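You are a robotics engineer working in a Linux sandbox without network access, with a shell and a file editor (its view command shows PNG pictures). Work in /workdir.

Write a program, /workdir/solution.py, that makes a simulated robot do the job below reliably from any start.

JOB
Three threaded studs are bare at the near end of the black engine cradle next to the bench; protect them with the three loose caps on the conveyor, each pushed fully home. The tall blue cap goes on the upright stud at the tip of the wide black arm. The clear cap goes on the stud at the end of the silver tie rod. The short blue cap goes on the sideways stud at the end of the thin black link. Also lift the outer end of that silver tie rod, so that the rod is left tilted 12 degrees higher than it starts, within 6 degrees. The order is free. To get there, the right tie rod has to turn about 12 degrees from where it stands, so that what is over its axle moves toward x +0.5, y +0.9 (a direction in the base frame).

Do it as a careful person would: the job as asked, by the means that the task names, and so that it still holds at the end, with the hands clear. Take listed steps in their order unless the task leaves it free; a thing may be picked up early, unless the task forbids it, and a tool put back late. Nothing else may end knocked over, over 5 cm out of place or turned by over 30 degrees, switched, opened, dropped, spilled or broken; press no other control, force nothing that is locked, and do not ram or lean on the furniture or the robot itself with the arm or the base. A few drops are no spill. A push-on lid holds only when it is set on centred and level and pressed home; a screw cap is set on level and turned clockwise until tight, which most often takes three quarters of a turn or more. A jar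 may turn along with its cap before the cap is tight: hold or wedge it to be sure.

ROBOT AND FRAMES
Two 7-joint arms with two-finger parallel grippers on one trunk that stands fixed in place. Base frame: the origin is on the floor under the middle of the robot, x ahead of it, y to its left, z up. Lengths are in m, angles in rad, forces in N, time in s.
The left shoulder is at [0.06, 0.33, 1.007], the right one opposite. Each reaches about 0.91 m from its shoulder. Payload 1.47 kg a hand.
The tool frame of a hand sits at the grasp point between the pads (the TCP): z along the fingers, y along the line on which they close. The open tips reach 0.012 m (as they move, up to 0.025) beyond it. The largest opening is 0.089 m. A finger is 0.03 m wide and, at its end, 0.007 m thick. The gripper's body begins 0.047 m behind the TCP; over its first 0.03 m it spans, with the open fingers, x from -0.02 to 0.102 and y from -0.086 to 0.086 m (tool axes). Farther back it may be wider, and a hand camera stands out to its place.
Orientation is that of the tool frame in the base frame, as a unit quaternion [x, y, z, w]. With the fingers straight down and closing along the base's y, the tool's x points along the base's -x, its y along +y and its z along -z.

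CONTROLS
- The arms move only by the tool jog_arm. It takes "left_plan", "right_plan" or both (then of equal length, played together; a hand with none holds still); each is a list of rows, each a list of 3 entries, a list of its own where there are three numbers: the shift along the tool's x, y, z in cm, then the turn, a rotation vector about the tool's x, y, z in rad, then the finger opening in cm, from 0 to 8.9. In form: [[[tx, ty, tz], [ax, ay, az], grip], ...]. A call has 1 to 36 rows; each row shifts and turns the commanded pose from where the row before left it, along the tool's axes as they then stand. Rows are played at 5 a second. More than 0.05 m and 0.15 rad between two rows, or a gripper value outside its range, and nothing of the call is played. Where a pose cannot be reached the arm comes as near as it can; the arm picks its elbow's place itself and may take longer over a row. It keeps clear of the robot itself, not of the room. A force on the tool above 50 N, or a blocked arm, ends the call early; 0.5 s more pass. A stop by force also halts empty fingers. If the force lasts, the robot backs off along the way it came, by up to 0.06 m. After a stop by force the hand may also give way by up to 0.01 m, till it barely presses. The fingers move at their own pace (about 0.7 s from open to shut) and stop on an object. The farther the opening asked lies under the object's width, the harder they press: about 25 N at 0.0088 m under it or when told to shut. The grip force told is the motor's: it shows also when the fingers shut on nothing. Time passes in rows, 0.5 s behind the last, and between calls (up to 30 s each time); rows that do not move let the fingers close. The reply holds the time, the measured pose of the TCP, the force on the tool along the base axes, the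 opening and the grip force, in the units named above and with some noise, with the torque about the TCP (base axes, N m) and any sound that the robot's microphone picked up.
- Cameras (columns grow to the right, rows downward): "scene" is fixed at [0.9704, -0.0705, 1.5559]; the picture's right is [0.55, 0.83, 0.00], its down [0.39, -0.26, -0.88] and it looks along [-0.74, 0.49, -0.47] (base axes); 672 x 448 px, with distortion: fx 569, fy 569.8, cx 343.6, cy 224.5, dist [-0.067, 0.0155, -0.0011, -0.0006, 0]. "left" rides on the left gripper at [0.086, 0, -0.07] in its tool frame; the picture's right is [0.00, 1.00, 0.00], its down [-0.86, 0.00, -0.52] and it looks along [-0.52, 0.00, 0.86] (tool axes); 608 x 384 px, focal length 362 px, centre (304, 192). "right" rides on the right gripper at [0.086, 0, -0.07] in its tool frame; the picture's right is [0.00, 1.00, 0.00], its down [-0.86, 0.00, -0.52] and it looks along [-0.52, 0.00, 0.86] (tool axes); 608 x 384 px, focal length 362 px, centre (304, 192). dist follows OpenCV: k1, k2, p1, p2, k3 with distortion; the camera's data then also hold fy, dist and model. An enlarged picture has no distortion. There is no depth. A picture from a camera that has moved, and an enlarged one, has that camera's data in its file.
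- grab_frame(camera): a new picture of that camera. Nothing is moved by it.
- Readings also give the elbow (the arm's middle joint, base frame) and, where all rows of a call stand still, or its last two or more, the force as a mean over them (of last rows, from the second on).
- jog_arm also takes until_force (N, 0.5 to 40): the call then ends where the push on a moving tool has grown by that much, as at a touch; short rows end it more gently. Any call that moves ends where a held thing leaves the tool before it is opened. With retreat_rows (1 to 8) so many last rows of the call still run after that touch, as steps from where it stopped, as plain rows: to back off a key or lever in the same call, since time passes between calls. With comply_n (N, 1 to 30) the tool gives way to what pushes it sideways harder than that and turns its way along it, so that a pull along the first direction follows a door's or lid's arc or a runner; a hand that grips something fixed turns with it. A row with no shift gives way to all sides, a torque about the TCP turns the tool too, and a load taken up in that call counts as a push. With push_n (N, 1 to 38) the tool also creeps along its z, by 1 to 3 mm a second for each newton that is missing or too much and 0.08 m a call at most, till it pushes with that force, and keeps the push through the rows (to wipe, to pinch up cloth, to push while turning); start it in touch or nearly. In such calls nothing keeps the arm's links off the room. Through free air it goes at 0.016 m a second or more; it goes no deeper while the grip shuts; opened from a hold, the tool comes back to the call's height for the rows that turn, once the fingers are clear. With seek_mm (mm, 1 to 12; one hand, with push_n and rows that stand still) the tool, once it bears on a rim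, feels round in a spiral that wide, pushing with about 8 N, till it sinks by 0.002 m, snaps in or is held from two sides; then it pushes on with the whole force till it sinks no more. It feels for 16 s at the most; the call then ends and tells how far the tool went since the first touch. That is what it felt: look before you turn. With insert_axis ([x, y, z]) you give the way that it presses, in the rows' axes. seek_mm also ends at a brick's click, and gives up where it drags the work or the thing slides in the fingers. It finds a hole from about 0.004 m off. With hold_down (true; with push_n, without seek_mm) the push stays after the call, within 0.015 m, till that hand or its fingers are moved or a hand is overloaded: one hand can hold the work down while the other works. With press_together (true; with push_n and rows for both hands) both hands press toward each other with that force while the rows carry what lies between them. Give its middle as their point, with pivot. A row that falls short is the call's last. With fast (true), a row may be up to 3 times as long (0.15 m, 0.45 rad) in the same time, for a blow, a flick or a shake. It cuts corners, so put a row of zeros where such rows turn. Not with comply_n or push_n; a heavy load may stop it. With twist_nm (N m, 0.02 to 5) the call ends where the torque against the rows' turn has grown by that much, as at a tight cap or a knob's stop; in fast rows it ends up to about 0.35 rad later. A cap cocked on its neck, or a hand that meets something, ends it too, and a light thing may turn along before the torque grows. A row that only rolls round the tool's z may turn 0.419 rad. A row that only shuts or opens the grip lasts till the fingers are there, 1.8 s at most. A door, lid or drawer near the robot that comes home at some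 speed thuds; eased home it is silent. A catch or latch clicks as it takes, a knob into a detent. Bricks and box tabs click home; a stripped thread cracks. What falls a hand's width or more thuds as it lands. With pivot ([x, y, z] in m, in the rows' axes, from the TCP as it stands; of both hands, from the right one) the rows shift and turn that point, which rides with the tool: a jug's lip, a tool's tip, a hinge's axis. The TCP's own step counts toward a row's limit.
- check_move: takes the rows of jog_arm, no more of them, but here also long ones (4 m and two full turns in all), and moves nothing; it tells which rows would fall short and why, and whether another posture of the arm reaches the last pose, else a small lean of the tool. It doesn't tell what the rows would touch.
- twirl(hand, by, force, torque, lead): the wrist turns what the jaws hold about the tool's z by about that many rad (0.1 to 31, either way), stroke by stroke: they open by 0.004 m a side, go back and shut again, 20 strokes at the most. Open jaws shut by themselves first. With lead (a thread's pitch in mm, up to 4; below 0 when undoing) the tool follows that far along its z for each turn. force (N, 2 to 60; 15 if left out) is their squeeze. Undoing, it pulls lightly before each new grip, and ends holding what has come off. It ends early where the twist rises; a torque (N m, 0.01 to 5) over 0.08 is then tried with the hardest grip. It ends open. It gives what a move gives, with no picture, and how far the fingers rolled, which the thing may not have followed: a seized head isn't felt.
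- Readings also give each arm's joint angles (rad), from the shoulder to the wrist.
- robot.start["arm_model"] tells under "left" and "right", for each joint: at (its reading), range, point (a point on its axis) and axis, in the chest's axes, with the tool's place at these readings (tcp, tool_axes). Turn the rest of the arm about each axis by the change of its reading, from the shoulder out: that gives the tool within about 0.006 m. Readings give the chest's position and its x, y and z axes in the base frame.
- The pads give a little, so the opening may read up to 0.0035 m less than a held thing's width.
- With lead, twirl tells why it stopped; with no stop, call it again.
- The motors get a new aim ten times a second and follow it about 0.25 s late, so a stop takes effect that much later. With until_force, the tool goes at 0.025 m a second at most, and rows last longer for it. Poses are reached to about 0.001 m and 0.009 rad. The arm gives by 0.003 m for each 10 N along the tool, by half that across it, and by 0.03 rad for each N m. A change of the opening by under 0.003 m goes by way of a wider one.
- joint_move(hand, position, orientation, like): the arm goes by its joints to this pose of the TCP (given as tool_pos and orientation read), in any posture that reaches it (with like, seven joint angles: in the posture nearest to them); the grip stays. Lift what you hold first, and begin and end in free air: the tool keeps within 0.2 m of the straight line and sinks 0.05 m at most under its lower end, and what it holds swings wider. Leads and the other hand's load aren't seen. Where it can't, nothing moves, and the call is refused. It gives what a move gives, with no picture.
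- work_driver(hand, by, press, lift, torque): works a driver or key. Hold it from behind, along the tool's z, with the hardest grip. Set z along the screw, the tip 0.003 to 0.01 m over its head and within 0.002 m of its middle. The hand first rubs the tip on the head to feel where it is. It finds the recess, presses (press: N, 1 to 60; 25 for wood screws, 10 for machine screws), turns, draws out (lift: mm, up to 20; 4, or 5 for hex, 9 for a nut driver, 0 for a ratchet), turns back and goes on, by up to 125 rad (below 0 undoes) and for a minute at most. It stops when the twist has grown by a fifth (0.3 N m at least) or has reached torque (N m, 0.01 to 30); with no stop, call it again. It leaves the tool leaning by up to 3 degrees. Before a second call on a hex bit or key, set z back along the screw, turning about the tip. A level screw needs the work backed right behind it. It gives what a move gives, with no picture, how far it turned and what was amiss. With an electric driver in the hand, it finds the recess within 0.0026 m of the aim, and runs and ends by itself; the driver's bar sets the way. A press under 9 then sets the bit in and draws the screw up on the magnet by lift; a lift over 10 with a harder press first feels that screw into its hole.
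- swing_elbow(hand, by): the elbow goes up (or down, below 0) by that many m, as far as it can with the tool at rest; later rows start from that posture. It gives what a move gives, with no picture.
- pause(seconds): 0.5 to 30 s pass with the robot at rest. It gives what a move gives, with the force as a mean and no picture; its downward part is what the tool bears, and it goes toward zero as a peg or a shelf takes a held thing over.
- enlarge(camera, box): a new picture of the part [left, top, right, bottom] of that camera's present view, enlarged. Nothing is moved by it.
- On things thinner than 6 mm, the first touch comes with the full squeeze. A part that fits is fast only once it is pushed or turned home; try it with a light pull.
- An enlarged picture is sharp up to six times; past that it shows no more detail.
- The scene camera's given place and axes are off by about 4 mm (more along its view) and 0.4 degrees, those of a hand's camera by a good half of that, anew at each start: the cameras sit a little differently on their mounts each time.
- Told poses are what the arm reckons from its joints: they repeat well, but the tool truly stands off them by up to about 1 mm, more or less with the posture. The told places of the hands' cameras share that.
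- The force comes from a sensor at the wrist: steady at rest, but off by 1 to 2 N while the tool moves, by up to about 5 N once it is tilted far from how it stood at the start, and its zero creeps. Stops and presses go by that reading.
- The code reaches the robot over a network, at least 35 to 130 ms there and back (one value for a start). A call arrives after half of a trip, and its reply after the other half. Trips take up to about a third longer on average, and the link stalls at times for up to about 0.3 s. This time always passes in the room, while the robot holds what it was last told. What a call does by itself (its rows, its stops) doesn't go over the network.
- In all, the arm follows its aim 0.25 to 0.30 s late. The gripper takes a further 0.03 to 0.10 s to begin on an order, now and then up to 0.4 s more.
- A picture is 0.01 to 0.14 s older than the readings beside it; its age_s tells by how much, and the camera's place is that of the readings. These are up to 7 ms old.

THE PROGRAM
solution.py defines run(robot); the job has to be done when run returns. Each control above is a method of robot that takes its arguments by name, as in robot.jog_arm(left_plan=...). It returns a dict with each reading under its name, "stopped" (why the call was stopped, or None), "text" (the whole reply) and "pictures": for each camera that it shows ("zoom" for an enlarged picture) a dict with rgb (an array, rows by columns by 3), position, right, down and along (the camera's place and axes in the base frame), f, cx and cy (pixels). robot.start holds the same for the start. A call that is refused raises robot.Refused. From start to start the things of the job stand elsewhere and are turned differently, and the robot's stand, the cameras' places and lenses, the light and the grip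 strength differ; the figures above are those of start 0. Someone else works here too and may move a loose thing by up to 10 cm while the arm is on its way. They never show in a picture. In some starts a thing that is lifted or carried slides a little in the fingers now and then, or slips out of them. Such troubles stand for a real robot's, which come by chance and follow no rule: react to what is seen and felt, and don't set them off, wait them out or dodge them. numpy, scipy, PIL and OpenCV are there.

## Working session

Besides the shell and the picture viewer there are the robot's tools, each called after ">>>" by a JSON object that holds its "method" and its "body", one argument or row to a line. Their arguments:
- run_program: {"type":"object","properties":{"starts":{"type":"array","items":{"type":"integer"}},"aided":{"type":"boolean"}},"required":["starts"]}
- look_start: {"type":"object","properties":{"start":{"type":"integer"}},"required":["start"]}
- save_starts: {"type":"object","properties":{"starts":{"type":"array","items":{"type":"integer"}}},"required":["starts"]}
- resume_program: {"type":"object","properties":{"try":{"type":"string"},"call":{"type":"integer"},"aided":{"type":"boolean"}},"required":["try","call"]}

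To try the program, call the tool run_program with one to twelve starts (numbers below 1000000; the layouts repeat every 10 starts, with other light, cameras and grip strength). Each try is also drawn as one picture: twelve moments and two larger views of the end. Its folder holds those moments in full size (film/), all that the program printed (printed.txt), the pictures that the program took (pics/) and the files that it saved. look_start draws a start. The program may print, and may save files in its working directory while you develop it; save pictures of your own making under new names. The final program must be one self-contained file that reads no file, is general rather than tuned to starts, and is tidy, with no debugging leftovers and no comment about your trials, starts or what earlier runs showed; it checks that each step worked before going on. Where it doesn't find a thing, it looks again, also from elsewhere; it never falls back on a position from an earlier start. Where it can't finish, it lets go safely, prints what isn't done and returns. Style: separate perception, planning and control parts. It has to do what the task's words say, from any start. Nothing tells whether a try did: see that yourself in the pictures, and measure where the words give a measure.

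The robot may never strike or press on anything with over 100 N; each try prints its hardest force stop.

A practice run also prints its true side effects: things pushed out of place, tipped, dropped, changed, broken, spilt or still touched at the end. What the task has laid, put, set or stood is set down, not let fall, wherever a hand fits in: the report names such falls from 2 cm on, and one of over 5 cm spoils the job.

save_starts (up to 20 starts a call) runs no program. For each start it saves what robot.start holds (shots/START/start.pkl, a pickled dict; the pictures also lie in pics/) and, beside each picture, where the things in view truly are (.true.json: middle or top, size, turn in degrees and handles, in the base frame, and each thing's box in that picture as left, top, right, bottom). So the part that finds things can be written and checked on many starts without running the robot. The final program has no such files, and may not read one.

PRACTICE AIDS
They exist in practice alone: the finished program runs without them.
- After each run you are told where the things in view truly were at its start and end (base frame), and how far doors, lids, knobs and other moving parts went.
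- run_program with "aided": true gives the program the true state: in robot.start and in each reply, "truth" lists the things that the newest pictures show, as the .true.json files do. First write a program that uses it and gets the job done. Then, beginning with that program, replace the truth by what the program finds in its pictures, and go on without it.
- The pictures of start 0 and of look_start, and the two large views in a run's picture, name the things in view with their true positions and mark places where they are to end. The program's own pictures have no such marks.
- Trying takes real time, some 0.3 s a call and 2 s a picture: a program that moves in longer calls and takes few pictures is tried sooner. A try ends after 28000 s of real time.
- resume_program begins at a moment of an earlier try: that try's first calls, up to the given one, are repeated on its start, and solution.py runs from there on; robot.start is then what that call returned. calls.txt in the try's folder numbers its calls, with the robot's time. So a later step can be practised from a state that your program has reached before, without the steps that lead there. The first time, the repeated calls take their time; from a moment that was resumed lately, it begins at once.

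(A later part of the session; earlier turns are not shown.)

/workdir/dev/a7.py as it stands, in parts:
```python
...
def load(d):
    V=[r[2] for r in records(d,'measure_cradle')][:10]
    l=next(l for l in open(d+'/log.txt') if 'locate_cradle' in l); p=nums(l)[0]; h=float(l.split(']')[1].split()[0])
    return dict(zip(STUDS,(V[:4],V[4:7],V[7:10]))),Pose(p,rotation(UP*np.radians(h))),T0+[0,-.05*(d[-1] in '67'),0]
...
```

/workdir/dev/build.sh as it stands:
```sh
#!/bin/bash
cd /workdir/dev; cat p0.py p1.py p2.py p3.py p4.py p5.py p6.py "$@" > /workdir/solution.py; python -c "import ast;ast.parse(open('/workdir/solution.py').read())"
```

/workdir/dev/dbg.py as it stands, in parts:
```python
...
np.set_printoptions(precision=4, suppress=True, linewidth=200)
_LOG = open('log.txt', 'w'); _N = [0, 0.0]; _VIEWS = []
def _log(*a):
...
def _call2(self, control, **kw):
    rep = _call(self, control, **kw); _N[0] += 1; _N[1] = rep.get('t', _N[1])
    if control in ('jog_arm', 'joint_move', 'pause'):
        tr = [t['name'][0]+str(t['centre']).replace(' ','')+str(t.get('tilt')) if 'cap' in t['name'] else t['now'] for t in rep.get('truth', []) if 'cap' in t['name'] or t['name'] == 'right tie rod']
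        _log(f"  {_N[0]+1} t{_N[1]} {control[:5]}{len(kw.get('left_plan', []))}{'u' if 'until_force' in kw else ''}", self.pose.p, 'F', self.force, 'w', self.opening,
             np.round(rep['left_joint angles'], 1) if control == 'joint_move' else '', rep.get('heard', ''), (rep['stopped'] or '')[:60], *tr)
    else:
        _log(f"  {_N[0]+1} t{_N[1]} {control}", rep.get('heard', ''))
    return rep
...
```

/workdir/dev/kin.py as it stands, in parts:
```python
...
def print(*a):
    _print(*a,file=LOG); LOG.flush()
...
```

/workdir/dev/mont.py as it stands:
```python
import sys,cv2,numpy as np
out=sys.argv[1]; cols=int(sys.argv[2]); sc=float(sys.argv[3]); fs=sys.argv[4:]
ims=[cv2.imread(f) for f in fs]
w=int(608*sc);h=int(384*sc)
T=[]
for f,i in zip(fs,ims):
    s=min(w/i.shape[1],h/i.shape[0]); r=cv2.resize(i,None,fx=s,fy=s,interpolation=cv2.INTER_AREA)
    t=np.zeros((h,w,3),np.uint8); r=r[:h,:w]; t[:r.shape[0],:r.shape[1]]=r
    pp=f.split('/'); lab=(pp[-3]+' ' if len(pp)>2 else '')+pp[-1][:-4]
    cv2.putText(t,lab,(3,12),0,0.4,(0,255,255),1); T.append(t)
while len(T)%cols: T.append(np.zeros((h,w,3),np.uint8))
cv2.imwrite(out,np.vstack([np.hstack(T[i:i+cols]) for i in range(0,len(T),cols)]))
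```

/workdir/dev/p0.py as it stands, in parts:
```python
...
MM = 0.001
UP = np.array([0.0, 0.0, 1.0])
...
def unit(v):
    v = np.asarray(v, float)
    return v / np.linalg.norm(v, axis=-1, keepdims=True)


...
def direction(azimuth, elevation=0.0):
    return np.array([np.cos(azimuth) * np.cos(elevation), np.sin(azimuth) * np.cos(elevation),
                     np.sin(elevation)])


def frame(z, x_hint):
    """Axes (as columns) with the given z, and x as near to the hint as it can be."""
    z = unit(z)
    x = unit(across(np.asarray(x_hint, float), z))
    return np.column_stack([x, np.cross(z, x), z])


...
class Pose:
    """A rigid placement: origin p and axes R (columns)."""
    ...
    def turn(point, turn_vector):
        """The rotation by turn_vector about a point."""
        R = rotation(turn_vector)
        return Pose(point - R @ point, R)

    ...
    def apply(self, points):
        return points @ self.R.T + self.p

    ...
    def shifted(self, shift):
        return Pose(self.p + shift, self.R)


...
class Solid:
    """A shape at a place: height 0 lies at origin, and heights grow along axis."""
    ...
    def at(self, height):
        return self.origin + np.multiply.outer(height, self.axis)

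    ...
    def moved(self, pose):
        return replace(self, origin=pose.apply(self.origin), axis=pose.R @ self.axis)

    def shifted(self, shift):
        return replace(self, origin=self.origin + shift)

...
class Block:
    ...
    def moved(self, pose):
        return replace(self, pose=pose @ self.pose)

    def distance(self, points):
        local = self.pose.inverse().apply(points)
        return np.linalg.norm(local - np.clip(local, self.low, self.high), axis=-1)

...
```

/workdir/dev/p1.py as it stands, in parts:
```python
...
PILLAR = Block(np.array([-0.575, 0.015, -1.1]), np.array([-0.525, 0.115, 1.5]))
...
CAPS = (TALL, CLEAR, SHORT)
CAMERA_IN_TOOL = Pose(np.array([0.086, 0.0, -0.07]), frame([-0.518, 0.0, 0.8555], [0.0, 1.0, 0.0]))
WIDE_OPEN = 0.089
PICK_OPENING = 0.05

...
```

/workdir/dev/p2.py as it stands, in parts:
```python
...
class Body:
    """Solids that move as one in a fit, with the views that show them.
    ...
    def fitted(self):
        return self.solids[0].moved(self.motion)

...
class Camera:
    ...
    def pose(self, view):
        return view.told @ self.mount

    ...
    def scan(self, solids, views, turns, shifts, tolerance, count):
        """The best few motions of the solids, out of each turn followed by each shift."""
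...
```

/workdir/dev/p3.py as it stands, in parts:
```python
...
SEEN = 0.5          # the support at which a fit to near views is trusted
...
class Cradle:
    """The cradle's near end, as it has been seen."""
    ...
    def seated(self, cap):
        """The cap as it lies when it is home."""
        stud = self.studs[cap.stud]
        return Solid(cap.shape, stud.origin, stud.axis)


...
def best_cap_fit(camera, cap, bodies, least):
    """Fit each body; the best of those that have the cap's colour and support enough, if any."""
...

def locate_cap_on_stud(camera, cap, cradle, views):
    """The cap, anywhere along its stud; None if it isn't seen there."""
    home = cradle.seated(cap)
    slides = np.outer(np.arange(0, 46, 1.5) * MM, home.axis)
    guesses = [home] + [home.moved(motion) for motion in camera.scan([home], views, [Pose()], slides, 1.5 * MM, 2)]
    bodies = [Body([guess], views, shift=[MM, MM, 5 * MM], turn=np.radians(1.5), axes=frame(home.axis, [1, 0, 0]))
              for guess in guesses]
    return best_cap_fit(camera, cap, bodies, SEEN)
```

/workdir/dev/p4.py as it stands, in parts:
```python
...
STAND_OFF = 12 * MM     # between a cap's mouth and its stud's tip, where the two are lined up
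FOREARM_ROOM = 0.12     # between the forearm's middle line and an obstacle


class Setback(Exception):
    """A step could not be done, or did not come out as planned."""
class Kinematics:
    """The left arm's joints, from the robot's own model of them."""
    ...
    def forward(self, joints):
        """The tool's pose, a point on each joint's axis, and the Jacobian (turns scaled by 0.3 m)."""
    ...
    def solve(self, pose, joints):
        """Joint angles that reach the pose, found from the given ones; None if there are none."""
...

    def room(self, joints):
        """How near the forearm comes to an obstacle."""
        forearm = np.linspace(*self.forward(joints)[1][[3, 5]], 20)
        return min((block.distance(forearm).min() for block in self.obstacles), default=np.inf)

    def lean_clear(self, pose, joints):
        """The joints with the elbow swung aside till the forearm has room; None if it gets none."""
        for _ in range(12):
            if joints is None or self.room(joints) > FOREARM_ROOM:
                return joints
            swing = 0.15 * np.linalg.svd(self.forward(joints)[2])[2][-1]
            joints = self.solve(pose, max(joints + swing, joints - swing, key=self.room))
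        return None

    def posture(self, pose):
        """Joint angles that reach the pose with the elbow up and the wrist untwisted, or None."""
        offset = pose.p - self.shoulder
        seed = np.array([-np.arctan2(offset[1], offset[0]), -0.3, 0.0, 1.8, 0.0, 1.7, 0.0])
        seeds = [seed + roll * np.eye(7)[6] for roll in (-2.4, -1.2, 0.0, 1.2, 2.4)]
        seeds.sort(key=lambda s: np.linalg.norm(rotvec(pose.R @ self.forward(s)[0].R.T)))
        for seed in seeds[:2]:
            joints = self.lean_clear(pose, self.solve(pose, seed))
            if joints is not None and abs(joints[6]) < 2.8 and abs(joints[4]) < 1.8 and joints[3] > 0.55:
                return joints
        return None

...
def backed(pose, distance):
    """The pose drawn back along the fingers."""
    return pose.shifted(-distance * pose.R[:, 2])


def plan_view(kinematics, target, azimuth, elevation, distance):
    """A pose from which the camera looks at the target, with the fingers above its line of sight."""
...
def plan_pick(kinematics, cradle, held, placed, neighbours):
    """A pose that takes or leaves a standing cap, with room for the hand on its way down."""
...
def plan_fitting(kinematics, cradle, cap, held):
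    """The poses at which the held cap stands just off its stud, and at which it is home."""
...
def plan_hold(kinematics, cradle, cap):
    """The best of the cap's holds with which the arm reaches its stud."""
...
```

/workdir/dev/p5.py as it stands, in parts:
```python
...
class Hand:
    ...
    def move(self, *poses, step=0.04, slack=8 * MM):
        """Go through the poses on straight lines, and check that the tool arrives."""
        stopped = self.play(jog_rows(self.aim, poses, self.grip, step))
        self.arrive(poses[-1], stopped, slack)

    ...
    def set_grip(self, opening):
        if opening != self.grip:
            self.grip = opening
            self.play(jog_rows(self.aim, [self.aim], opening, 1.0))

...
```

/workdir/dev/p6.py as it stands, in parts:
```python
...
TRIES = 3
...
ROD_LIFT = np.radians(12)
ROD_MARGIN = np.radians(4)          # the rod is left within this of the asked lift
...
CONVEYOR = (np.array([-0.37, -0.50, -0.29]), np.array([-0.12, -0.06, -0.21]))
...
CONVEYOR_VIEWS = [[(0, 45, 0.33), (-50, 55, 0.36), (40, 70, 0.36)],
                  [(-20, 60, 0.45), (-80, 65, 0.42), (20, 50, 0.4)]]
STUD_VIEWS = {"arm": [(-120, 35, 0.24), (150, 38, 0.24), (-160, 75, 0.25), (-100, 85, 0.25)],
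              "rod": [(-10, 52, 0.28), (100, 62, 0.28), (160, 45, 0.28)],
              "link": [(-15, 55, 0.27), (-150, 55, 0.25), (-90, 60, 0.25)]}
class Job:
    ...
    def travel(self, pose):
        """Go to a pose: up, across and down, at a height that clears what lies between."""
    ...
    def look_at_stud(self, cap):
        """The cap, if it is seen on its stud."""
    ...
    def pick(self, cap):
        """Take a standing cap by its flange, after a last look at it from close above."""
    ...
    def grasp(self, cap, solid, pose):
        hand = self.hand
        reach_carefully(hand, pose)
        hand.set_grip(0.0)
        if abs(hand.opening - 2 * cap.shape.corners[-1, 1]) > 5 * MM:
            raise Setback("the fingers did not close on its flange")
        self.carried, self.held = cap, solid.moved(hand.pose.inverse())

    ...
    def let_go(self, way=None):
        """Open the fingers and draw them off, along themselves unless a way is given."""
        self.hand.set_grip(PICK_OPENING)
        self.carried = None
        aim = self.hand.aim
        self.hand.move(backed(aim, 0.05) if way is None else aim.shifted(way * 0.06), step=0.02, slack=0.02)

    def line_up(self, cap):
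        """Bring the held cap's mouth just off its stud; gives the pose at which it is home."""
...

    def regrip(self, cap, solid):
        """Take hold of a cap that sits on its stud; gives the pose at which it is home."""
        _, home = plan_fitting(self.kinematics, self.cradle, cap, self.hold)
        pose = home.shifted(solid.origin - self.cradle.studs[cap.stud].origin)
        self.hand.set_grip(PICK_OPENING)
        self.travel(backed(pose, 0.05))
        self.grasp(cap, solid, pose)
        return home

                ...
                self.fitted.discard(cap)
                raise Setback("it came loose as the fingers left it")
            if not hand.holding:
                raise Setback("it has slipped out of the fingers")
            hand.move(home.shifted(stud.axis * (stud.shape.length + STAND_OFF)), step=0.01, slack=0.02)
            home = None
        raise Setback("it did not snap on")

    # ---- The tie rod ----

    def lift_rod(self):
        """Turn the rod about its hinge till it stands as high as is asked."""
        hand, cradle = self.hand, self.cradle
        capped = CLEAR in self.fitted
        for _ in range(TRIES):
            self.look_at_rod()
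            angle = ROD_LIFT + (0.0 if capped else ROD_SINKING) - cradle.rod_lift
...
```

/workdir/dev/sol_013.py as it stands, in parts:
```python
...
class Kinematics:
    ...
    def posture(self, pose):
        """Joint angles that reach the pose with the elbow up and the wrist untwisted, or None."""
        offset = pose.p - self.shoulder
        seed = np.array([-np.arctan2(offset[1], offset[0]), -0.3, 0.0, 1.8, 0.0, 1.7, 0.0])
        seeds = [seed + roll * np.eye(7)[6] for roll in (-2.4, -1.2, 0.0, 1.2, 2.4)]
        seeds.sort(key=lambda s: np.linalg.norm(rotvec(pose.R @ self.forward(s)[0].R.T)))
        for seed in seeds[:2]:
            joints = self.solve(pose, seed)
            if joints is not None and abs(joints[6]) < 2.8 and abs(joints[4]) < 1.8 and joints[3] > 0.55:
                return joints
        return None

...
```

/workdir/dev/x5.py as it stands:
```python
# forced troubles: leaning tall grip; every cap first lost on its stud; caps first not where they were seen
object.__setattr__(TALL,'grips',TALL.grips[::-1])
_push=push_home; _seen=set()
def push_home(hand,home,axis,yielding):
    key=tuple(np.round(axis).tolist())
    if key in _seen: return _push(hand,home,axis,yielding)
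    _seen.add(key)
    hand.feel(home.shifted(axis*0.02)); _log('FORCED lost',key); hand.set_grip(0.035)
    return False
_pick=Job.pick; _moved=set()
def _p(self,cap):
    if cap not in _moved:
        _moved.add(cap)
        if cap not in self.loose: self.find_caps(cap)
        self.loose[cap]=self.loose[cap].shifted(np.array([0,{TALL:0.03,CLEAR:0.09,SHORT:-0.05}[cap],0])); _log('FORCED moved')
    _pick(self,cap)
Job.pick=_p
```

>>> {"method": "run_program", "body": {
  "starts": [1,6],
  "aided": true
}}

```text
start 1: the program ran to its end; ended at 755 s after 493 calls; force stops 0; side effects: right link cap tipped; right link cap on the floor; picture: runs/023_start1/film.png
truly, at the start (base frame, m): right ball joint stud middle [0.575, 0.533, 1.043], turned to -0.0 degrees (shut -180.0, open 180.0); right tie rod stud middle [0.411, 0.598, 0.954], turned to 0.0 degrees (shut -180.0, open 180.0); right link stud middle [0.278, 0.683, 0.989], turned to 0.0 degrees (shut -180.0, open 180.0); right tie rod middle [0.443, 0.674, 0.98], turned to -0.1 degrees (shut 0.0, open 20.0); right stabiliser link middle [0.398, 0.704, 1.046], turned to -0.0 degrees (shut 0.0, open 70.0); right control arm middle [0.564, 0.725, 1.018], turned to -0.1 degrees (shut 0.0, open 14.0)
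truly, at the end (base frame, m): right tie rod stud middle [0.401, 0.581, 1.001], turned to 0.0 degrees (shut -180.0, open 180.0); right link stud middle [0.278, 0.683, 0.989], turned to 0.0 degrees (shut -180.0, open 180.0); right tie rod middle [0.434, 0.659, 1.01], turned to 11.8 degrees (shut 0.0, open 20.0); tie rod cap middle [0.397, 0.567, 1.02], turned -23.0 degrees; ball joint cap middle [0.575, 0.533, 1.066], turned -90.0 degrees
truly, parts that move: right ball joint stud turns from -180 (shut) to 180 (open) degrees: -0 at the start, -0 to -0 on the way, -0 at the end; right tie rod stud turns from -180 (shut) to 180 (open) degrees: 0 at the start, 0 to 0 on the way, 0 at the end; right link stud turns from -180 (shut) to 180 (open) degrees: 0 at the start, 0 to 0 on the way, 0 at the end; right tie rod turns from 0 (shut) to 20 (open) degrees: -0.1 at the start, -0.2 to 11.8 on the way, 11.8 at the end; right stabiliser link turns from 0 (shut) to 70 (open) degrees: -0 at the start, -0 to -0 on the way, -0 at the end; right control arm turns from 0 (shut) to 14 (open) degrees: -0.1 at the start, -0.1 to -0.1 on the way, -0.1 at the end
tall blue cap: it has slipped out of the fingers
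clear cap: it has slipped out of the fingers
short blue cap: it has slipped out of the fingers
short blue cap: it was not found
short blue cap: it was not found
short blue cap: it was not found
short blue cap: it was not found
short blue cap: it was not found
short blue cap: it was not found
short blue cap: it was not found
short blue cap: it was not found
not done: short blue cap

start 6: the program ran to its end; ended at 520 s after 333 calls; force stops 0; side effects: none; picture: runs/023_start6/film.png
truly, at the start (base frame, m): right ball joint stud middle [0.575, 0.483, 1.043], turned to -0.0 degrees (shut -180.0, open 180.0); right tie rod stud middle [0.411, 0.548, 0.954], turned to 0.0 degrees (shut -180.0, open 180.0); right link stud middle [0.278, 0.633, 0.989], turned to 0.0 degrees (shut -180.0, open 180.0); right tie rod middle [0.443, 0.624, 0.98], turned to -0.1 degrees (shut 0.0, open 20.0); right stabiliser link middle [0.398, 0.654, 1.046], turned to -0.0 degrees (shut 0.0, open 70.0); right control arm middle [0.564, 0.675, 1.018], turned to -0.1 degrees (shut 0.0, open 14.0)
truly, at the end (base frame, m): right tie rod stud middle [0.4, 0.531, 1.0], turned to -0.0 degrees (shut -180.0, open 180.0); right link stud middle [0.278, 0.633, 0.989], turned to 0.0 degrees (shut -180.0, open 180.0); right tie rod middle [0.434, 0.609, 1.009], turned to 11.6 degrees (shut 0.0, open 20.0); tie rod cap middle [0.397, 0.518, 1.019], turned -26.0 degrees; ball joint cap middle [0.575, 0.483, 1.066], turned -90.0 degrees
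truly, parts that move: right ball joint stud turns from -180 (shut) to 180 (open) degrees: -0 at the start, -0 to -0 on the way, 0 at the end; right tie rod stud turns from -180 (shut) to 180 (open) degrees: 0 at the start, 0 to 0 on the way, -0 at the end; right link stud turns from -180 (shut) to 180 (open) degrees: 0 at the start, 0 to 0 on the way, 0 at the end; right tie rod turns from 0 (shut) to 20 (open) degrees: -0.1 at the start, -0.2 to 11.6 on the way, 11.6 at the end; right stabiliser link turns from 0 (shut) to 70 (open) degrees: -0 at the start, -0 to -0 on the way, -0 at the end; right control arm turns from 0 (shut) to 14 (open) degrees: -0.1 at the start, -0.1 to -0.1 on the way, -0.1 at the end
tall blue cap: it has slipped out of the fingers
clear cap: it has slipped out of the fingers
short blue cap: it has slipped out of the fingers
done: three caps are home, and the tie rod is 11.9 degrees higher
```

```bash
cd /workdir; f(){ sed -e 's/ \+/ /g; s/stopped in row.*changed/STOP/; s/sup \[.*\]//' | cut -c1-${1:-170}; }
echo "A: tall travel"; grep -m1 -B5 SETBACK runs/022_start7/log.txt | f 230
echo "B: clear regrip"; awk '/JOB regrip clear/{f=1} /SETBACK cap_stud/{if(f)exit} f' runs/022_start7/log.txt | sed 's/\b[sb]\[[-0-9.,]*\][0-9]*//g' | f | tail -14
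echo "C: short lost"; awk '/FORCED lost/{n++} n==3' runs/022_start0/log.txt | sed 's/\b[tb]\[[-0-9.,]*\][0-9]*//g' | f | head -14;  grep -B3 "FORCED lost" runs/022_start0/log.txt | tail -4 | sed 's/\b[tb]\[[-0-9.,]*\][0-9]*//g' | f
echo "D: short drop"; grep -B6 -A6 "FORCED drop" runs/023_start1/log.txt | tail -13 | sed 's/\b[tb]\[[-0-9.,]*\][0-9]*//g' | f
```

```text
A: tall travel
SEE locate_standing_cap short blue cap [0.3266 0.3674 0.7754] [0. 0. 1.]  3.1s
FORCED moved
JOB pick tall blue cap
 50 t100.8 jog_a1 [0.3699 0.285 1.0657] F [ 0.1 -0.3 0.3] w 0.05 -0.1 t[0.327,0.27,0.811]0 b[0.327,0.17,0.814]0 s[0.327,0.37,0.799]0
 51 t102.0 joint0 [0.3412 0.2199 1.0241] F [ 0.2 -0.2 0.2] w 0.05 [ 0.4 -0.8 0.1 2.6 -0.2 1.2 1.1] stopped (left hand): the arm was blocked (forearm on somethi -0.1 b[0.327,0.17,0.814]0 t[0.327,0.27,0.811]0 s[0.327,0.37,0.799]0
SETBACK pick the hand did not get to where it was sent
B: clear regrip
 192 t312.9 jog_a1 [0.3919 0.5688 1.1884] F [-0.4 0. -0.3] w 0.0496 12.9 t[0.395,0.506,1.035]41 
 193 t313.7 jog_a1 [0.3919 0.5688 1.1973] F [-0.3 -0.1 -0.3] w 0.0496 12.9 t[0.395,0.506,1.035]41 
 194 t315.1 joint0 [0.3868 0.4617 1.1977] F [-0.1 -0.1 -0.3] w 0.0496 [-0.3 -0.6 0.2 2.1 -0.5 1.5 1. ] 12.9 t[0.395,0.506,1.035]41 
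 195 t316.2 jog_a3 [0.3868 0.4623 1.1054] F [-0.1 -0.1 -0.3] w 0.0496 12.9 t[0.395,0.506,1.035]41 
JOB grasp clear cap 
 196 t317.3 pause0 [0.3867 0.4623 1.1056] F [-0.2 0. -0.1] w 0.0496 12.9 t[0.395,0.506,1.035]41 
 197 t319.9 jog_a5u [0.3934 0.4894 1.0631] F [-0.1 -0.2 -0.2] w 0.0496 12.9 t[0.395,0.506,1.035]41 
 198 t321.1 jog_a1 [0.3931 0.4896 1.0642] F [-0.1 -0.1 -0.4] w 0.0228 12.9 t[0.396,0.506,1.036]42 
 199 t322.2 pause0 [0.3931 0.4896 1.0642] F [-0.3 -0.1 -0.4] w 0.0228 12.9 t[0.396,0.506,1.036]42 
 200 t323.0 jog_a1u [0.3934 0.4871 1.0661] F [-0.2 -0.3 -0.3] w 0.0228 12.9 t[0.396,0.504,1.038]42 
 201 t324.1 pause0 [0.3934 0.4873 1.0659] F [-0.3 -0.3 -0.4] w 0.0228 12.9 t[0.396,0.504,1.038]42 
 202 t324.9 jog_a1 [0.3955 0.4989 1.0484] F [-1. -1.3 0.7] w 0.0228 11.7 t[0.398,0.515,1.02]41 
 203 t325.9 pause0 [0.3955 0.4987 1.0483] F [-0.7 -0.9 0.3] w 0.0228 11.7 t[0.398,0.515,1.02]41 
 204 t328.1 jog_a8 [0.3869 0.461 1.1068] F [-0.2 -0.2 -0.3] w 0.0228 11.7 t[0.39,0.478,1.079]41 
C: short lost
FORCED lost (-0.0, -1.0, -0.0)
 290 t456.6 jog_a1 [0.2735 0.6202 0.9891] F [-0.7 -0.2 -0.5] w 0.0349 11.4 s[0.275,0.647,0.98]84 
SETBACK cap_stud it has slipped out of the fingers
JOB recover
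JOB let_go
 291 t457.6 jog_a1 [0.2735 0.6202 0.9891] F [-0.6 -0.1 -0.4] w 0.0496 11.4 s[0.275,0.647,0.98]84 
 292 t458.9 jog_a3 [0.2693 0.5826 1.0224] F [-0.6 0.1 -0.3] w 0.0496 11.4 s[0.275,0.647,0.98]84 
JOB cap_stud short blue cap
JOB look_at_stud short blue cap
 293 t460.1 jog_a1 [0.2693 0.5828 1.0225] F [-0.4 0.1 -0.6] w 0.0888 11.4 s[0.275,0.647,0.98]84 
 294 t461.8 jog_a5 [0.269 0.5833 1.1977] F [-0.3 0.1 -0.5] w 0.0888 11.4 s[0.275,0.647,0.98]84 
 295 t464.0 joint0 [0.3406 0.6555 1.1975] F [-0.3 0.6 0.3] w 0.0888 [-0.9 -0. 0.1 1.4 -0.1 1.8 -1.1] 11.4 s[0.275,0.647,0.98]84 
 296 t465.2 jog_a2 [0.3403 0.655 1.1445] F [0.2 1. 0.2] w 0.0888 11.4 s[0.275,0.647,0.98]84 
 297 t465.2 enlarge 
SEE measure_held_cap short blue cap [-0.0365 -0.0001 0.0435] [ 0.767 -0.011 -0.641]  0.5s
 288 t452.9 jog_a1 [0.2697 0.5707 0.9821] F [-0.6 0.1 -0.5] w 0.0208 11.4 s[0.272,0.603,0.977]98 
 289 t455.6 jog_a10u [0.2735 0.6202 0.9894] F [-0.7 -0.4 -0.4] w 0.0208 11.4 s[0.276,0.653,0.984]98 
FORCED lost (-0.0, -1.0, -0.0)
D: short drop
 198 t314.9 jog_a1 [0.3264 0.4102 0.8324] F [-0.4 1. 0.9] w 0.0206 5.3 s[0.326,0.42,0.799]1 
 199 t316.3 jog_a4 [0.3266 0.4102 0.8924] F [-0.7 0.7 0.4] w 0.0206 5.3 s[0.326,0.42,0.859]1 
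 200 t317.1 jog_a1 [0.3264 0.411 0.8576] F [-0.7 1.1 0.6] w 0.0206 5.3 s[0.326,0.421,0.824]1 
 201 t318.1 jog_a1 [0.3264 0.4111 0.8576] F [-0.8 0.8 0.6] w 0.0347 5.3 
 202 t319.1 jog_a2 [0.3264 0.4105 0.9172] F [-0.8 1. 0.8] w 0.0347 thud, thud 5.3 
 203 t320.4 jog_a1 [0.3264 0.4104 0.9172] F [-0.7 0.8 0.3] w 0.0 5.3 
FORCED drop
JOB line_up short blue cap
SETBACK line_up it has slipped out of the fingers
SETBACK cap_stud it has slipped out of the fingers
JOB recover
JOB let_go
 204 t321.6 jog_a1 [0.3264 0.4104 0.9172] F [-0.8 1. 0.8] w 0.05 5.3 
```

```bash
cd /workdir; grep -rh "blocked" runs/*/log.txt runs/*/printed.txt runs/*/calls.txt 2>/dev/null | sed 's/ \+/ /g' | cut -c1-260 | head -8; grep -l "blocked" runs/*/log.txt runs/*/printed.txt; cat > dev/a10.py <<'EOF'
exec(open('/workdir/dev/h1.py').read())
st=pickle.load(open('/workdir/shots/7/start.pkl','rb')); K=Kinematics(st); C=Cradle(Pose(np.array([.575,.483,1.027]))); K.obstacles=[PILLAR.moved(C.pose)]
j=K.solve(Pose(np.array([0.3412,0.2199,1.0241]),K.forward(np.array([0.4,-0.8,0.1,2.6,-0.2,1.2,1.1]))[0].R),np.array([0.4,-0.8,0.1,2.6,-0.2,1.2,1.1]))
print(j,K.room(j)); print(K.forward(j)[1])
ims=[]
for s in (0,1,2,3,5,6,7,8):
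    st=pickle.load(open(f'/workdir/shots/{s}/start.pkl','rb')); K=Kinematics(st); p=st['pictures']['scene']; im=np.ascontiguousarray(p['rgb'][...,::-1])
    q=np.array(st['left_joint angles']); t,P,J=K.forward(q); ax=J[3:,3]/.3
    R=np.column_stack([p['right'],p['down'],p['along']])
    def pr(X):
        l=(np.atleast_2d(X)-p['position'])@R; k=np.array([[p['f'],0,p['cx']],[0,p.get('fy',p['f']),p['cy']],[0,0,1.]])
        return np.rint(cv2.projectPoints(l,np.zeros(3),np.zeros(3),k,np.array(p.get('dist',[0]*5),float))[0][:,0]).astype(np.int32)
    cv2.polylines(im,[pr(P)],False,(0,0,255),1)
    sg=np.sign(ax[1])
    for o in (.05,.1,.15):
        cv2.polylines(im,[pr(np.array([P[3],P[5]])+sg*ax*o)],False,(0,200,0),1)
    b=PILLAR.moved(Pose(np.array([.575,.533-.05*(s in (6,7)),1.027])))
    for x in (0,1):
        for y in (0,1):
            cv2.polylines(im,[pr(b.pose.apply(np.array([[(b.low,b.high)[x][0],(b.low,b.high)[y][1],z] for z in np.linspace(-.1,.4,6)])))],False,(0,255,255),1)
    print(s,q,ax,sg); ims.append(im)
cv2.imwrite('/tmp/m.png',np.vstack([np.hstack([cv2.resize(ims[i],(672,448)) for i in r]) for r in ((0,2),(5,6))]))
EOF
python dev/a10.py
```

```text
jm [0.327 0.17 1.008] err [ 9.1 12.5 7.6] rot [0.01 0.006 0. ] q [ 0.52 -0.562 -0.023 2.412 -0.017 1.302 0.506] t 7.5 stopped (left hand): the arm was blocked (forearm on something outside); the commanded pose is now the measured one
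go [0.36 0.4 1.08] err [ -28.5 -200.1 -150.6] rot [0. 0. 0.] F [-0.2 -0.2 -0.1] q [ 0.497 -0.553 -0.047 2.658 -0.028 1.037 0.471] t 14.6 stopped in row 3 (left hand): the arm was blocked (forearm on something outside); the commanded pose is now the measured on
HOLD ball joint cap up 14.6 0.0217 (array([ 0.5, -0.1, 33.4]), [0.332, 0.2, 0.896], 0) ['the left forearm leant on something, up to 26 N', 'stops so far: 2', 'stopped in row 3 (left hand): the arm was blocked (forearm on something outside); the commanded pose 
go [0.48 0.42 1.19] err [-139.2 -207.4 -243.6] rot [ 0. 0. -0.004] F [ 0.2 0.2 -0.1] q [ 0.41 -0.559 -0.014 2.611 -0.009 1.089 0.4 ] t 16.4 stopped in row 3 (left hand): the arm was blocked (forearm on something outside); the commanded pose is now the measured
jm [0.327 0.17 1.008] err [ 8. 11.1 5.7] rot [0.016 0.004 0.004] q [ 0.524 -0.56 -0.017 2.416 -0.021 1.297 0.518] t 7.3 stopped (left hand): the arm was blocked; the commanded pose is now the measured one
go [0.36 0.4 1.08] err [ -28.8 -202.9 -152.2] rot [0. 0.002 0. ] F [0. 0.1 0.1] q [ 0.508 -0.546 -0.049 2.658 -0.03 1.031 0.48 ] t 15.8 stopped in row 3 (left hand): the arm was blocked (forearm on something outside); the commanded pose is now the measured one
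HOLD ball joint cap up 15.8 0.0218 (array([-0.1, -0.9, 33.8]), [0.331, 0.198, 0.894], 0) ['the left forearm leant on something, up to 33 N', 'stops so far: 2', 'stopped in row 3 (left hand): the arm was blocked (forearm on something outside); the commanded pos
go [0.48 0.42 1.19] err [-136.9 -205.5 -242.2] rot [ 0.002 0. -0.006] F [ 0. -0.2 0.1] q [ 0.436 -0.555 -0.044 2.604 -0.026 1.093 0.407] t 17.6 stopped in row 3 (left hand): the arm was blocked (forearm on something outside); the commanded pose is now the meas
runs/008_start6/log.txt
runs/008_start7/log.txt
runs/016_start7/log.txt
runs/022_start7/log.txt
[ 0.4044 -0.7487  0.1245  2.5554 -0.1903  1.1984  1.1247] 0.14043600594276187
[[ 0.0599  0.3303  1.0069]
 [ 0.0599  0.3303  1.0069]
 [-0.1235  0.4088  1.2216]
 [-0.091   0.3878  1.257 ]
 [ 0.218   0.2211  1.251 ]
 [ 0.218   0.2211  1.251 ]
 [ 0.3048  0.1957  1.1674]]
0 [ 0.932 -0.527 -0.131  1.225 -0.101  2.435 -2.402] [ 0.7287  0.6817 -0.0657] 1.0
1 [-0.855 -0.349  0.339  1.497  0.124  1.97   2.655] [-0.5066  0.8547  0.1137] 1.0
2 [-0.873 -0.058 -0.353  1.236 -0.019  1.958  1.908] [-0.9407  0.3386 -0.02  ] 1.0
3 [-0.922 -0.456  0.286  1.581  0.138  1.998  2.534] [-0.6114  0.7815  0.1243] 1.0
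5 [-1.25  -0.054  0.     1.237  0.     1.958  1.892] [-0.9489  0.3155  0.    ] 1.0
6 [-0.976 -0.356  0.499  1.384  0.19   2.065  2.728] [-0.4759  0.8635  0.1668] 1.0
7 [-0.934 -0.632  0.405  1.641  0.271  2.079  2.674] [-0.5498  0.8022  0.2328] 1.0
8 [ 0.932 -0.557 -0.129  1.292 -0.098  2.405 -2.396] [ 0.7309  0.679  -0.0681] 1.0
```

View /tmp/m.png

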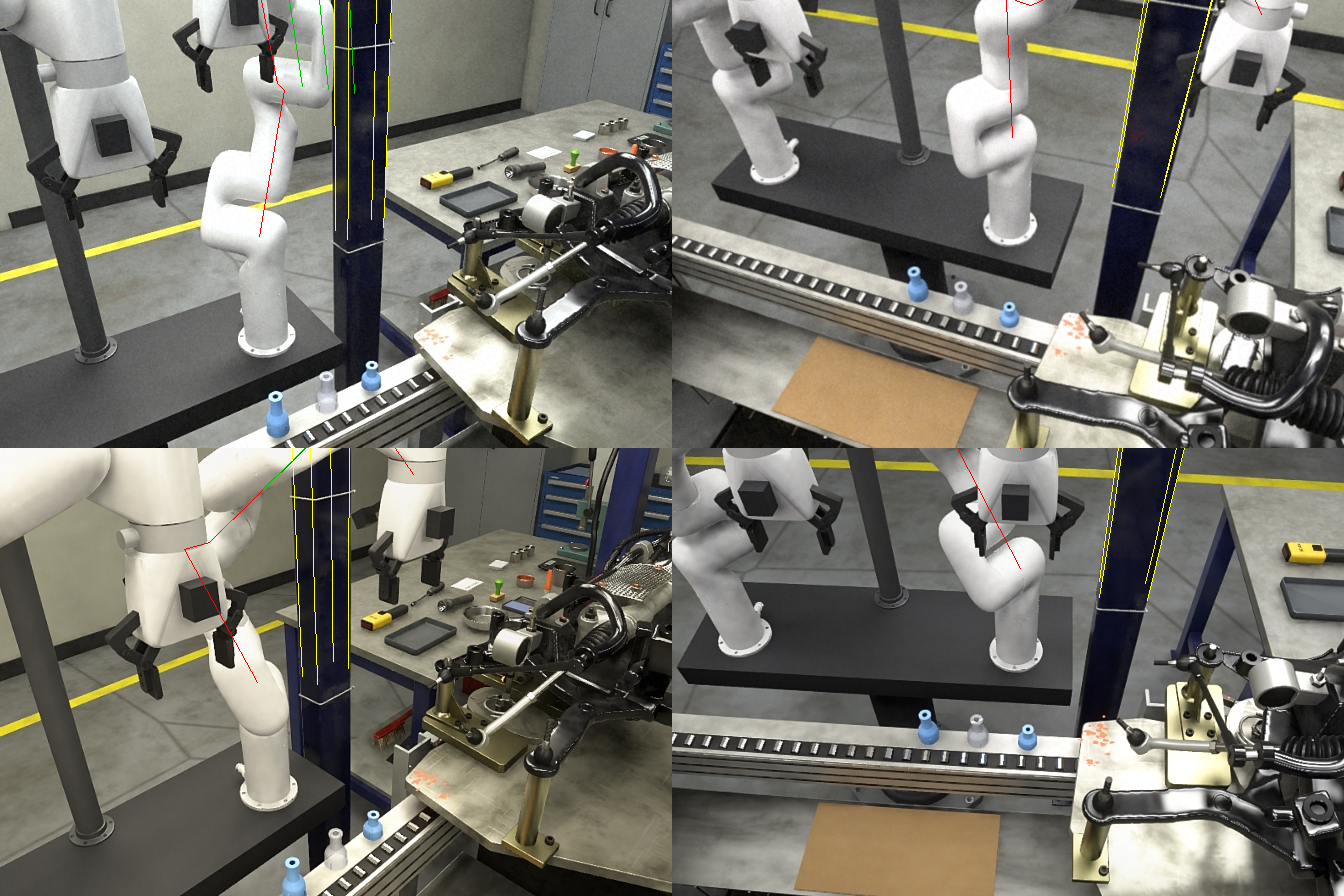

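```bash
cd /workdir; cat > dev/a11.py <<'EOF'
exec(open('/workdir/dev/h1.py').read())
st=pickle.load(open('/workdir/shots/7/start.pkl','rb')); K=Kinematics(st); C=Cradle(Pose(np.array([.575,.483,1.027]))); B=PILLAR.moved(C.pose)
def fix(q,p): q=np.array(q); return K.solve(Pose(np.array(p),K.forward(q)[0].R),q)
Q=[[0.52,-0.562,-0.023,2.412,-0.017,1.302,0.506],[0.497,-0.553,-0.047,2.658,-0.028,1.037,0.471],[0.41,-0.559,-0.014,2.611,-0.009,1.089,0.4],[0.436,-0.555,-0.044,2.604,-0.026,1.093,0.407],
 fix([0.4,-0.8,0.1,2.6,-0.2,1.2,1.1],[0.3412,0.2199,1.0241]),fix([-0.9,0,-0.2,1.4,0.2,2.1,-2.6],[0.2797,0.6182,1.1985])]
ok=[fix([0.5,-0.6,0.1,2.4,0,1.3,0.5],[0.3262,0.1675,1.0072]),fix([-1,-0.5,0,1.9,0,1.7,2.6],[0.2322,0.5913,1.1976]),fix([-.8,-0.4,-.1,1.7,0,1.8,-2.4],[0.2775,0.5778,1.1974])]
for q in Q+ok:
    t,P,J=K.forward(np.array(q)); ax=J[3:,3]/.3; f=J[3:,4]/.3; f*=np.sign(f@(P[5]-P[3])); up=np.cross(f,ax)
    out=[]
    for x in (0,1):
        c=B.pose.apply(np.array([[(B.low,B.high)[x][0],B.low[1],z] for z in np.linspace(0,.6,121)]))
        l=(c-P[3])@np.column_stack([f,ax,up]); i=np.argmin(np.abs(l[:,2])); out.append(l[i,:2].round(3))
    print(np.round(q,2)[:4],'corners (along, side):',*out,' wrist',((P[5]-P[3])@np.column_stack([f,ax,up])).round(3))
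EOF
python dev/a11.py; python dev/mont.py /tmp/m.png 2 1 $(ls runs/022_start7/film/* | sed -n '3p;4p')
```

```text
[ 0.52 -0.56 -0.02  2.41] corners (along, side): [-0.022  0.115] [0.023 0.139]  wrist [ 0.342 -0.     0.077]
[ 0.5  -0.55 -0.05  2.66] corners (along, side): [-0.022  0.117] [0.029 0.14 ]  wrist [ 0.342 -0.     0.077]
[ 0.41 -0.56 -0.01  2.61] corners (along, side): [-0.011  0.129] [0.042 0.149]  wrist [ 0.342 -0.     0.077]
[ 0.44 -0.56 -0.04  2.6 ] corners (along, side): [-0.012  0.125] [0.04  0.145]  wrist [ 0.342 -0.     0.077]
[ 0.4  -0.75  0.12  2.56] corners (along, side): [0.028 0.14 ] [0.074 0.163]  wrist [ 0.342 -0.     0.077]
[-0.89  0.01 -0.19  1.34] corners (along, side): [0.064 0.134] [0.088 0.09 ]  wrist [ 0.342 -0.     0.077]
[ 0.49 -0.61  0.08  2.48] corners (along, side): [-0.016  0.123] [0.028 0.149]  wrist [ 0.342 -0.     0.077]
[-1.   -0.49  0.01  1.84] corners (along, side): [0.204 0.143] [0.231 0.101]  wrist [ 0.342 -0.     0.077]
[-0.79 -0.44 -0.06  1.8 ] corners (along, side): [0.165 0.148] [0.199 0.11 ]  wrist [ 0.342 -0.     0.077]
```

```bash
cd /workdir; python - <<'EOF'
def sub(f,a,b):
    s=open(f).read(); assert s.count(a)==1,(f,a,s.count(a)); open(f,'w').write(s.replace(a,b))
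sub('dev/p4.py','''FOREARM_ROOM = 0.12     # between the forearm's middle line and an obstacle
''','''ARM_ROOM = 0.05         # the gap that is sought between the forearm and an obstacle
LEAST_ARM_ROOM = 0.02   # the gap that will do where there is no more
''')
sub('dev/p1.py','''WIDE_OPEN = 0.089
''','''FOREARM_SHARES = (0.0, 0.35, 0.6, 1.0)      # places from the elbow to the wrist,
FOREARM_OFFSETS = (0.075, 0.075, 0.0, 0.0)  # and how far the forearm stands out along the elbow's axis there
FOREARM_RADIUS = 0.055
WIDE_OPEN = 0.089
''')
s=open('dev/p4.py').read()
a=s.index('    def room(self'); b=s.index('    def posture(self')
s=s[:a]+'''    def room(self, joints):
        """The gap between the forearm and the nearest obstacle."""
        _, points, jacobian = self.forward(joints)
        shares = np.linspace(0, 1, 20)
        forearm = (points[3] + np.outer(shares, points[5] - points[3])
                   + np.outer(np.interp(shares, FOREARM_SHARES, FOREARM_OFFSETS), unit(jacobian[3:, 3])))
        return min((block.distance(forearm).min() for block in self.obstacles), default=np.inf) - FOREARM_RADIUS

    def lean_clear(self, pose, joints):
        """The joints with the elbow swung aside till the forearm has room; None if it gets too little."""
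        for _ in range(12):
            if self.room(joints) > ARM_ROOM:
                break
            swing = 0.15 * np.linalg.svd(self.forward(joints)[2])[2][-1]
            swung = self.solve(pose, max(joints + swing, joints - swing, key=self.room))
            if swung is None or self.room(swung) < self.room(joints):
                break
            joints = swung
        return joints if self.room(joints) > LEAST_ARM_ROOM else None

'''+s[b:]
open('dev/p4.py','w').write(s)
sub('dev/p4.py','''            joints = self.lean_clear(pose, self.solve(pose, seed))
''','''            joints = self.solve(pose, seed)
            joints = None if joints is None else self.lean_clear(pose, joints)
''')
sub('dev/dbg.py','''    if control in ('jog_arm', 'joint_move', 'pause'):
''','''    if control in ('jog_arm', 'joint_move', 'pause'):
        print(_N[0]+1, control, *rep['left_joint angles'], *kw.get('like', []), file=_JLOG, flush=True)
''')
sub('dev/dbg.py',"_N = [0, 0.0]","_JLOG = open('joints.txt', 'w'); _N = [0, 0.0]")
EOF
cat > dev/a5.py <<'EOF'
exec(open('/workdir/dev/h1.py').read())
st=pickle.load(open('/workdir/shots/7/start.pkl','rb')); K=Kinematics(st)
def show(p):
    if p is None: return 'None'
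    j=K.posture(p); return 'none' if j is None else f'{K.room(j)*1000:.0f}'+(str(j[:3].round(1)).replace('  ',' ') if K.room(j)<.06 else '')
for dx,dy in [(0,0),(0,-.05),(0,-.1),(.05,-.05),(-.05,-.05)]:
    C=Cradle(Pose(np.array([.575+dx,.533+dy,1.027]))); K.obstacles=[PILLAR.moved(C.pose)]; print('--',dx,dy)
    for n in STUD_VIEWS: print(n,*[show(plan_view(K,C.studs[n].at(.025),np.radians(a),np.radians(e),r)) for a,e,r in STUD_VIEWS[n]])
    middle = C.pose.apply(np.mean(CONVEYOR, 0) + [0.0, 0.05, 0.035])
    print('conv',*[show(plan_view(K,middle,np.radians(a),np.radians(e),r)) for a,e,r in sum(CONVEYOR_VIEWS,[])])
    for cap,y in zip(CAPS,(.22,.32,.42)):
        try:
            hold=plan_hold(K,C,cap); r,h=plan_fitting(K,C,cap,hold); p=plan_pick(K,C,hold,Solid(cap.shape,np.array([.327+dx,y+dy,.775]),UP),[])
            print(cap.name[:5],show(r),show(h),'pick',*[show(p.shifted(UP*z)) for z in (0,.06,.16,.34)])
        except Setback as e: print(cap.name,e)
EOF
python dev/a5.py
```

```text
-- 0 0
arm 94 50[-1.7 -0.  1. ] 166 70
rod 64 51[-1.4 -0.1 0.6] 55[-1. -0.3 0. ]
link 51[-1.6 -0.2 0.7] 54[-1.1 -0.4 0. ] 50[-0.9 -0.3 -0. ]
conv 100 71 83 85 50[ 0.4 -0.6 -0. ] 90
tall  115 92 pick 72 61 60[ 0.3 -0.7 0. ] 60
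clear 143 173 pick 86 86 86 86
short 164 121 pick 155 172 173 165
-- 0 -0.05
arm 52[-0.3 -0.2 0.3] 53[-1.6 -0.2 0.9] 155 52[-0.2 0.3 -0.5]
rod 53[ 0.4 0.1 -0.9] 53[-1.5 -0.3 0.8] 53[-1.2 -0.5 0.2]
link 51[-1.6 -0.3 0.7] 56[-1.3 -0.6 0.2] 54[-1.2 -0.5 0.2]
conv 67 51[ 0.2 -0.3 0.3] 59[-0. -0.7 0.2] 52[ 0.1 -0.2 0.2] 57[ 0. -0.6 0.3] 51[-0.2 -0.1 0.2]
tall  89 64 pick 58[ 0.2 -0.4 0.4] 63 68 62
clear 96 88 pick 51[ 0. -0.5 0.2] 57[ 0. -0.6 0.2] 61 58[-0. -0.6 0.2]
short 158 119 pick 96 102 104 96
-- 0 -0.1
arm 59[-1. -0.3 0.9] 59[-1.6 -0.4 0.9] 156 55[ 0.4 0.4 -1.2]
rod 53[ 0.1 0.3 -0.7] 55[-1.6 -0.4 0.8] 54[-1.3 -0.7 0.3]
link 55[-1.6 -0.5 0.7] 53[-1.3 -0.7 0.2] 57[-1.3 -0.6 0.4]
conv 50[ 1.  0. -0.7] 52[-0.4 -0.3 0.8] 53[-0.2 -0.7 0.4] 55[-0.7 -0.3 1. ] 64 52[-1.2 -0.2 1.2]
tall  74 51[ 0.2 0.2 -0.5] pick 50[-0.1 -0.3 0.8] 52[-0.1 -0.5 0.8] 65 61
clear 62 57[-0.5 -0.7 0.5] pick 61 61 54[-0.2 -0.7 0.4] 65
short 123 109 pick 70 50[-0.2 -0.3 0.8] 66 59[-0.2 -0.6 0.6]
-- 0.05 -0.05
arm 39[ 1.1 0. -1.1] 40[ 0.8 0.2 -1.4] 82 51[-0.6 0.6 0.2]
rod 56[ 0.2 0.3 -0.7] 54[-1.6 -0.4 0.8] 56[-1.5 -0.5 0.5]
link 42[-2. -0.3 1.1] 54[-1.5 -0.5 0.4] 56[-1.6 -0.4 0.6]
conv 70 52[ 0.3 -0.1 0.1] 62 55[ 0.3 -0. -0. ] 53[ 0.1 -0.4 0.3] 50[ 0.1 0.1 -0.1]
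tall  56[ 0.6 0.2 -1.1] 51[ 0.8 0.1 -1.1] pick 60[ 0.2 -0.4 0.4] 61 59[ 0.3 -0.7 0.3] 53[ 0.3 -0.6 0.2]
clear 80 63 pick 53[-0. -0.3 0.2] 59[-0. -0.4 0.2] 63 60[-0.1 -0.5 0.2]
short 148 108 pick 70 80 91 89
-- -0.05 -0.05
arm 57[-0.2 -0.3 0.2] 54[-0.9 -0.3 0.2] 130 55[-0.4 0.1 -0.3]
rod 52[-0.6 -0.1 0.2] 51[-0.9 -0.3 0.2] 53[-0.9 -0.6 -0.1]
link 51[-1.1 -0.4 0.2] 64 57[-1. -0.5 -0. ]
conv 63 51[ 0.1 -0.5 0.3] 52[ 0. -0.9 0.2] 56[ 0. -0.4 0.3] 62 54[-0.1 -0.2 0.1]
tall  86 70 pick 62 60 52[ 0.1 -0.8 0.4] 56[ 0. -0.7 0.3]
clear 109 163 pick 58[ 0. -0.8 0.3] 67 54[ 0. -0.9 0.2] 51[-0. -0.7 0.1]
short 174 165 pick 122 111 108 101
```

```bash
cd /workdir; python - <<'EOF'
def sub(f,a,b):
    s=open(f).read(); assert s.count(a)==1,(f,a,s.count(a)); open(f,'w').write(s.replace(a,b))
s=open('dev/p3.py').read()
a=s.index('def locate_cap_on_stud(')
s=s[:a]+'''def locate_cap_on_stud(camera, cap, cradle, views):
    """The cap, anywhere along its stud, straight or askew; None if it isn't seen there."""
    home = cradle.seated(cap)
    axes = frame(home.axis, [1.0, 0.0, 0.0])
    slides = np.outer(np.arange(0, 46, 1.5) * MM, home.axis)
    askew = [Pose.turn(home.at(0.7 * cap.shape.length), axes @ direction(azimuth) * angle)
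             for azimuth in np.arange(12) * np.pi / 6 for angle in np.radians([7, 14, 21])]
    motions = [Pose(), *camera.scan([home], views, [Pose()], slides, 1.5 * MM, 2),
               *camera.scan([home], views, askew, slides[6:], 2 * MM, 3)]
    bodies = [Body([home.moved(motion)], views, shift=[2 * MM, 2 * MM, 5 * MM], turn=np.radians(2), axes=axes)
              for motion in motions]
    return best_cap_fit(camera, cap, bodies, SEEN)


'''
open('dev/p3.py','w').write(s)
s=open('dev/p6.py').read()
a=s.index('    def regrip('); b=s.index('    # ---- The tie rod ----')
s=s[:a]+'''    def draw_off(self, cap):
        """Draw the held cap back along its stud till it is free."""
        stud = self.cradle.studs[cap.stud]
        way = (stud.at(stud.shape.length + STAND_OFF) - self.hand.aim.apply(self.held.origin)) @ stud.axis
        self.hand.move(self.hand.aim.shifted(stud.axis * way), step=0.01, slack=0.02)

    def take_off(self, cap, solid):
        """Take a cap off the stud on which it sits without being home."""
        _, home = plan_fitting(self.kinematics, self.cradle, cap, self.hold)
        pose = home.shifted(solid.tip - self.cradle.seated(cap).tip)
        self.hand.set_grip(PICK_OPENING)
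        self.travel(backed(pose, 0.05))
        self.grasp(cap, solid, pose)
        self.draw_off(cap)

    def cap_stud(self, cap):
        """Push a cap home on its stud and let go of it."""
        hand, yielding = self.hand, cap.stud == "rod"
        on_stud = self.look_at_stud(cap) if cap in self.handled else None
        self.fitted.discard(cap)
        if yielding and not on_stud and self.cradle.rod_lift < ROD_LIFT - ROD_MARGIN / 2:
            self.lift_rod()
        self.hold = plan_hold(self.kinematics, self.cradle, cap)
        self.handled.add(cap)
        if on_stud:
            self.take_off(cap, on_stud)
        else:
            self.pick(cap)
        for _ in range(1 if yielding else TRIES):
            if push_home(hand, self.line_up(cap), self.cradle.studs[cap.stud].axis, yielding):
                break
            if not hand.holding:
                raise Setback("it has slipped out of the fingers")
            self.draw_off(cap)
        else:
            raise Setback("it did not snap on")
        self.let_go()
        if not hand.snapped:
            raise Setback("it came loose as the fingers left it")
        self.fitted.add(cap)

'''+s[b:]
open('dev/p6.py','w').write(s)
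EOF
cat > dev/a12.py <<'EOF'
exec(open('/workdir/dev/h1.py').read())
for d in sys.argv[1:]:
    s=int(d.split('start')[1])%10; st=pickle.load(open(f'/workdir/shots/{s}/start.pkl','rb')); K=Kinematics(st)
    K.obstacles=[PILLAR.moved(Pose(np.array([.575,.533-.05*(s in (6,7)),1.027])))]; q0=np.array(st['left_joint angles']); o=[f'start{K.room(q0)*1000:.0f}']; dev=0
    for l in open(d+'/joints.txt'):
        w=l.split(); q=np.array(w[2:9],float)
        if len(w)>9: dev=max(dev,np.abs(q-np.array(w[9:],float)).max())
        r=min(K.room(q0+(q-q0)*t) for t in np.linspace(0,1,12 if w[1][1]=='o' else 2)[1:]); q0=q
        if r<0.03: o.append(f'{w[0]}{w[1][:3]}:{r*1000:.0f}/{K.room(q)*1000:.0f}')
    print(d[5:],f'like-dev {dev:.2f}',*o)
EOF
dev/build.sh dbg.py x5.py
```

```text
(no output)
```

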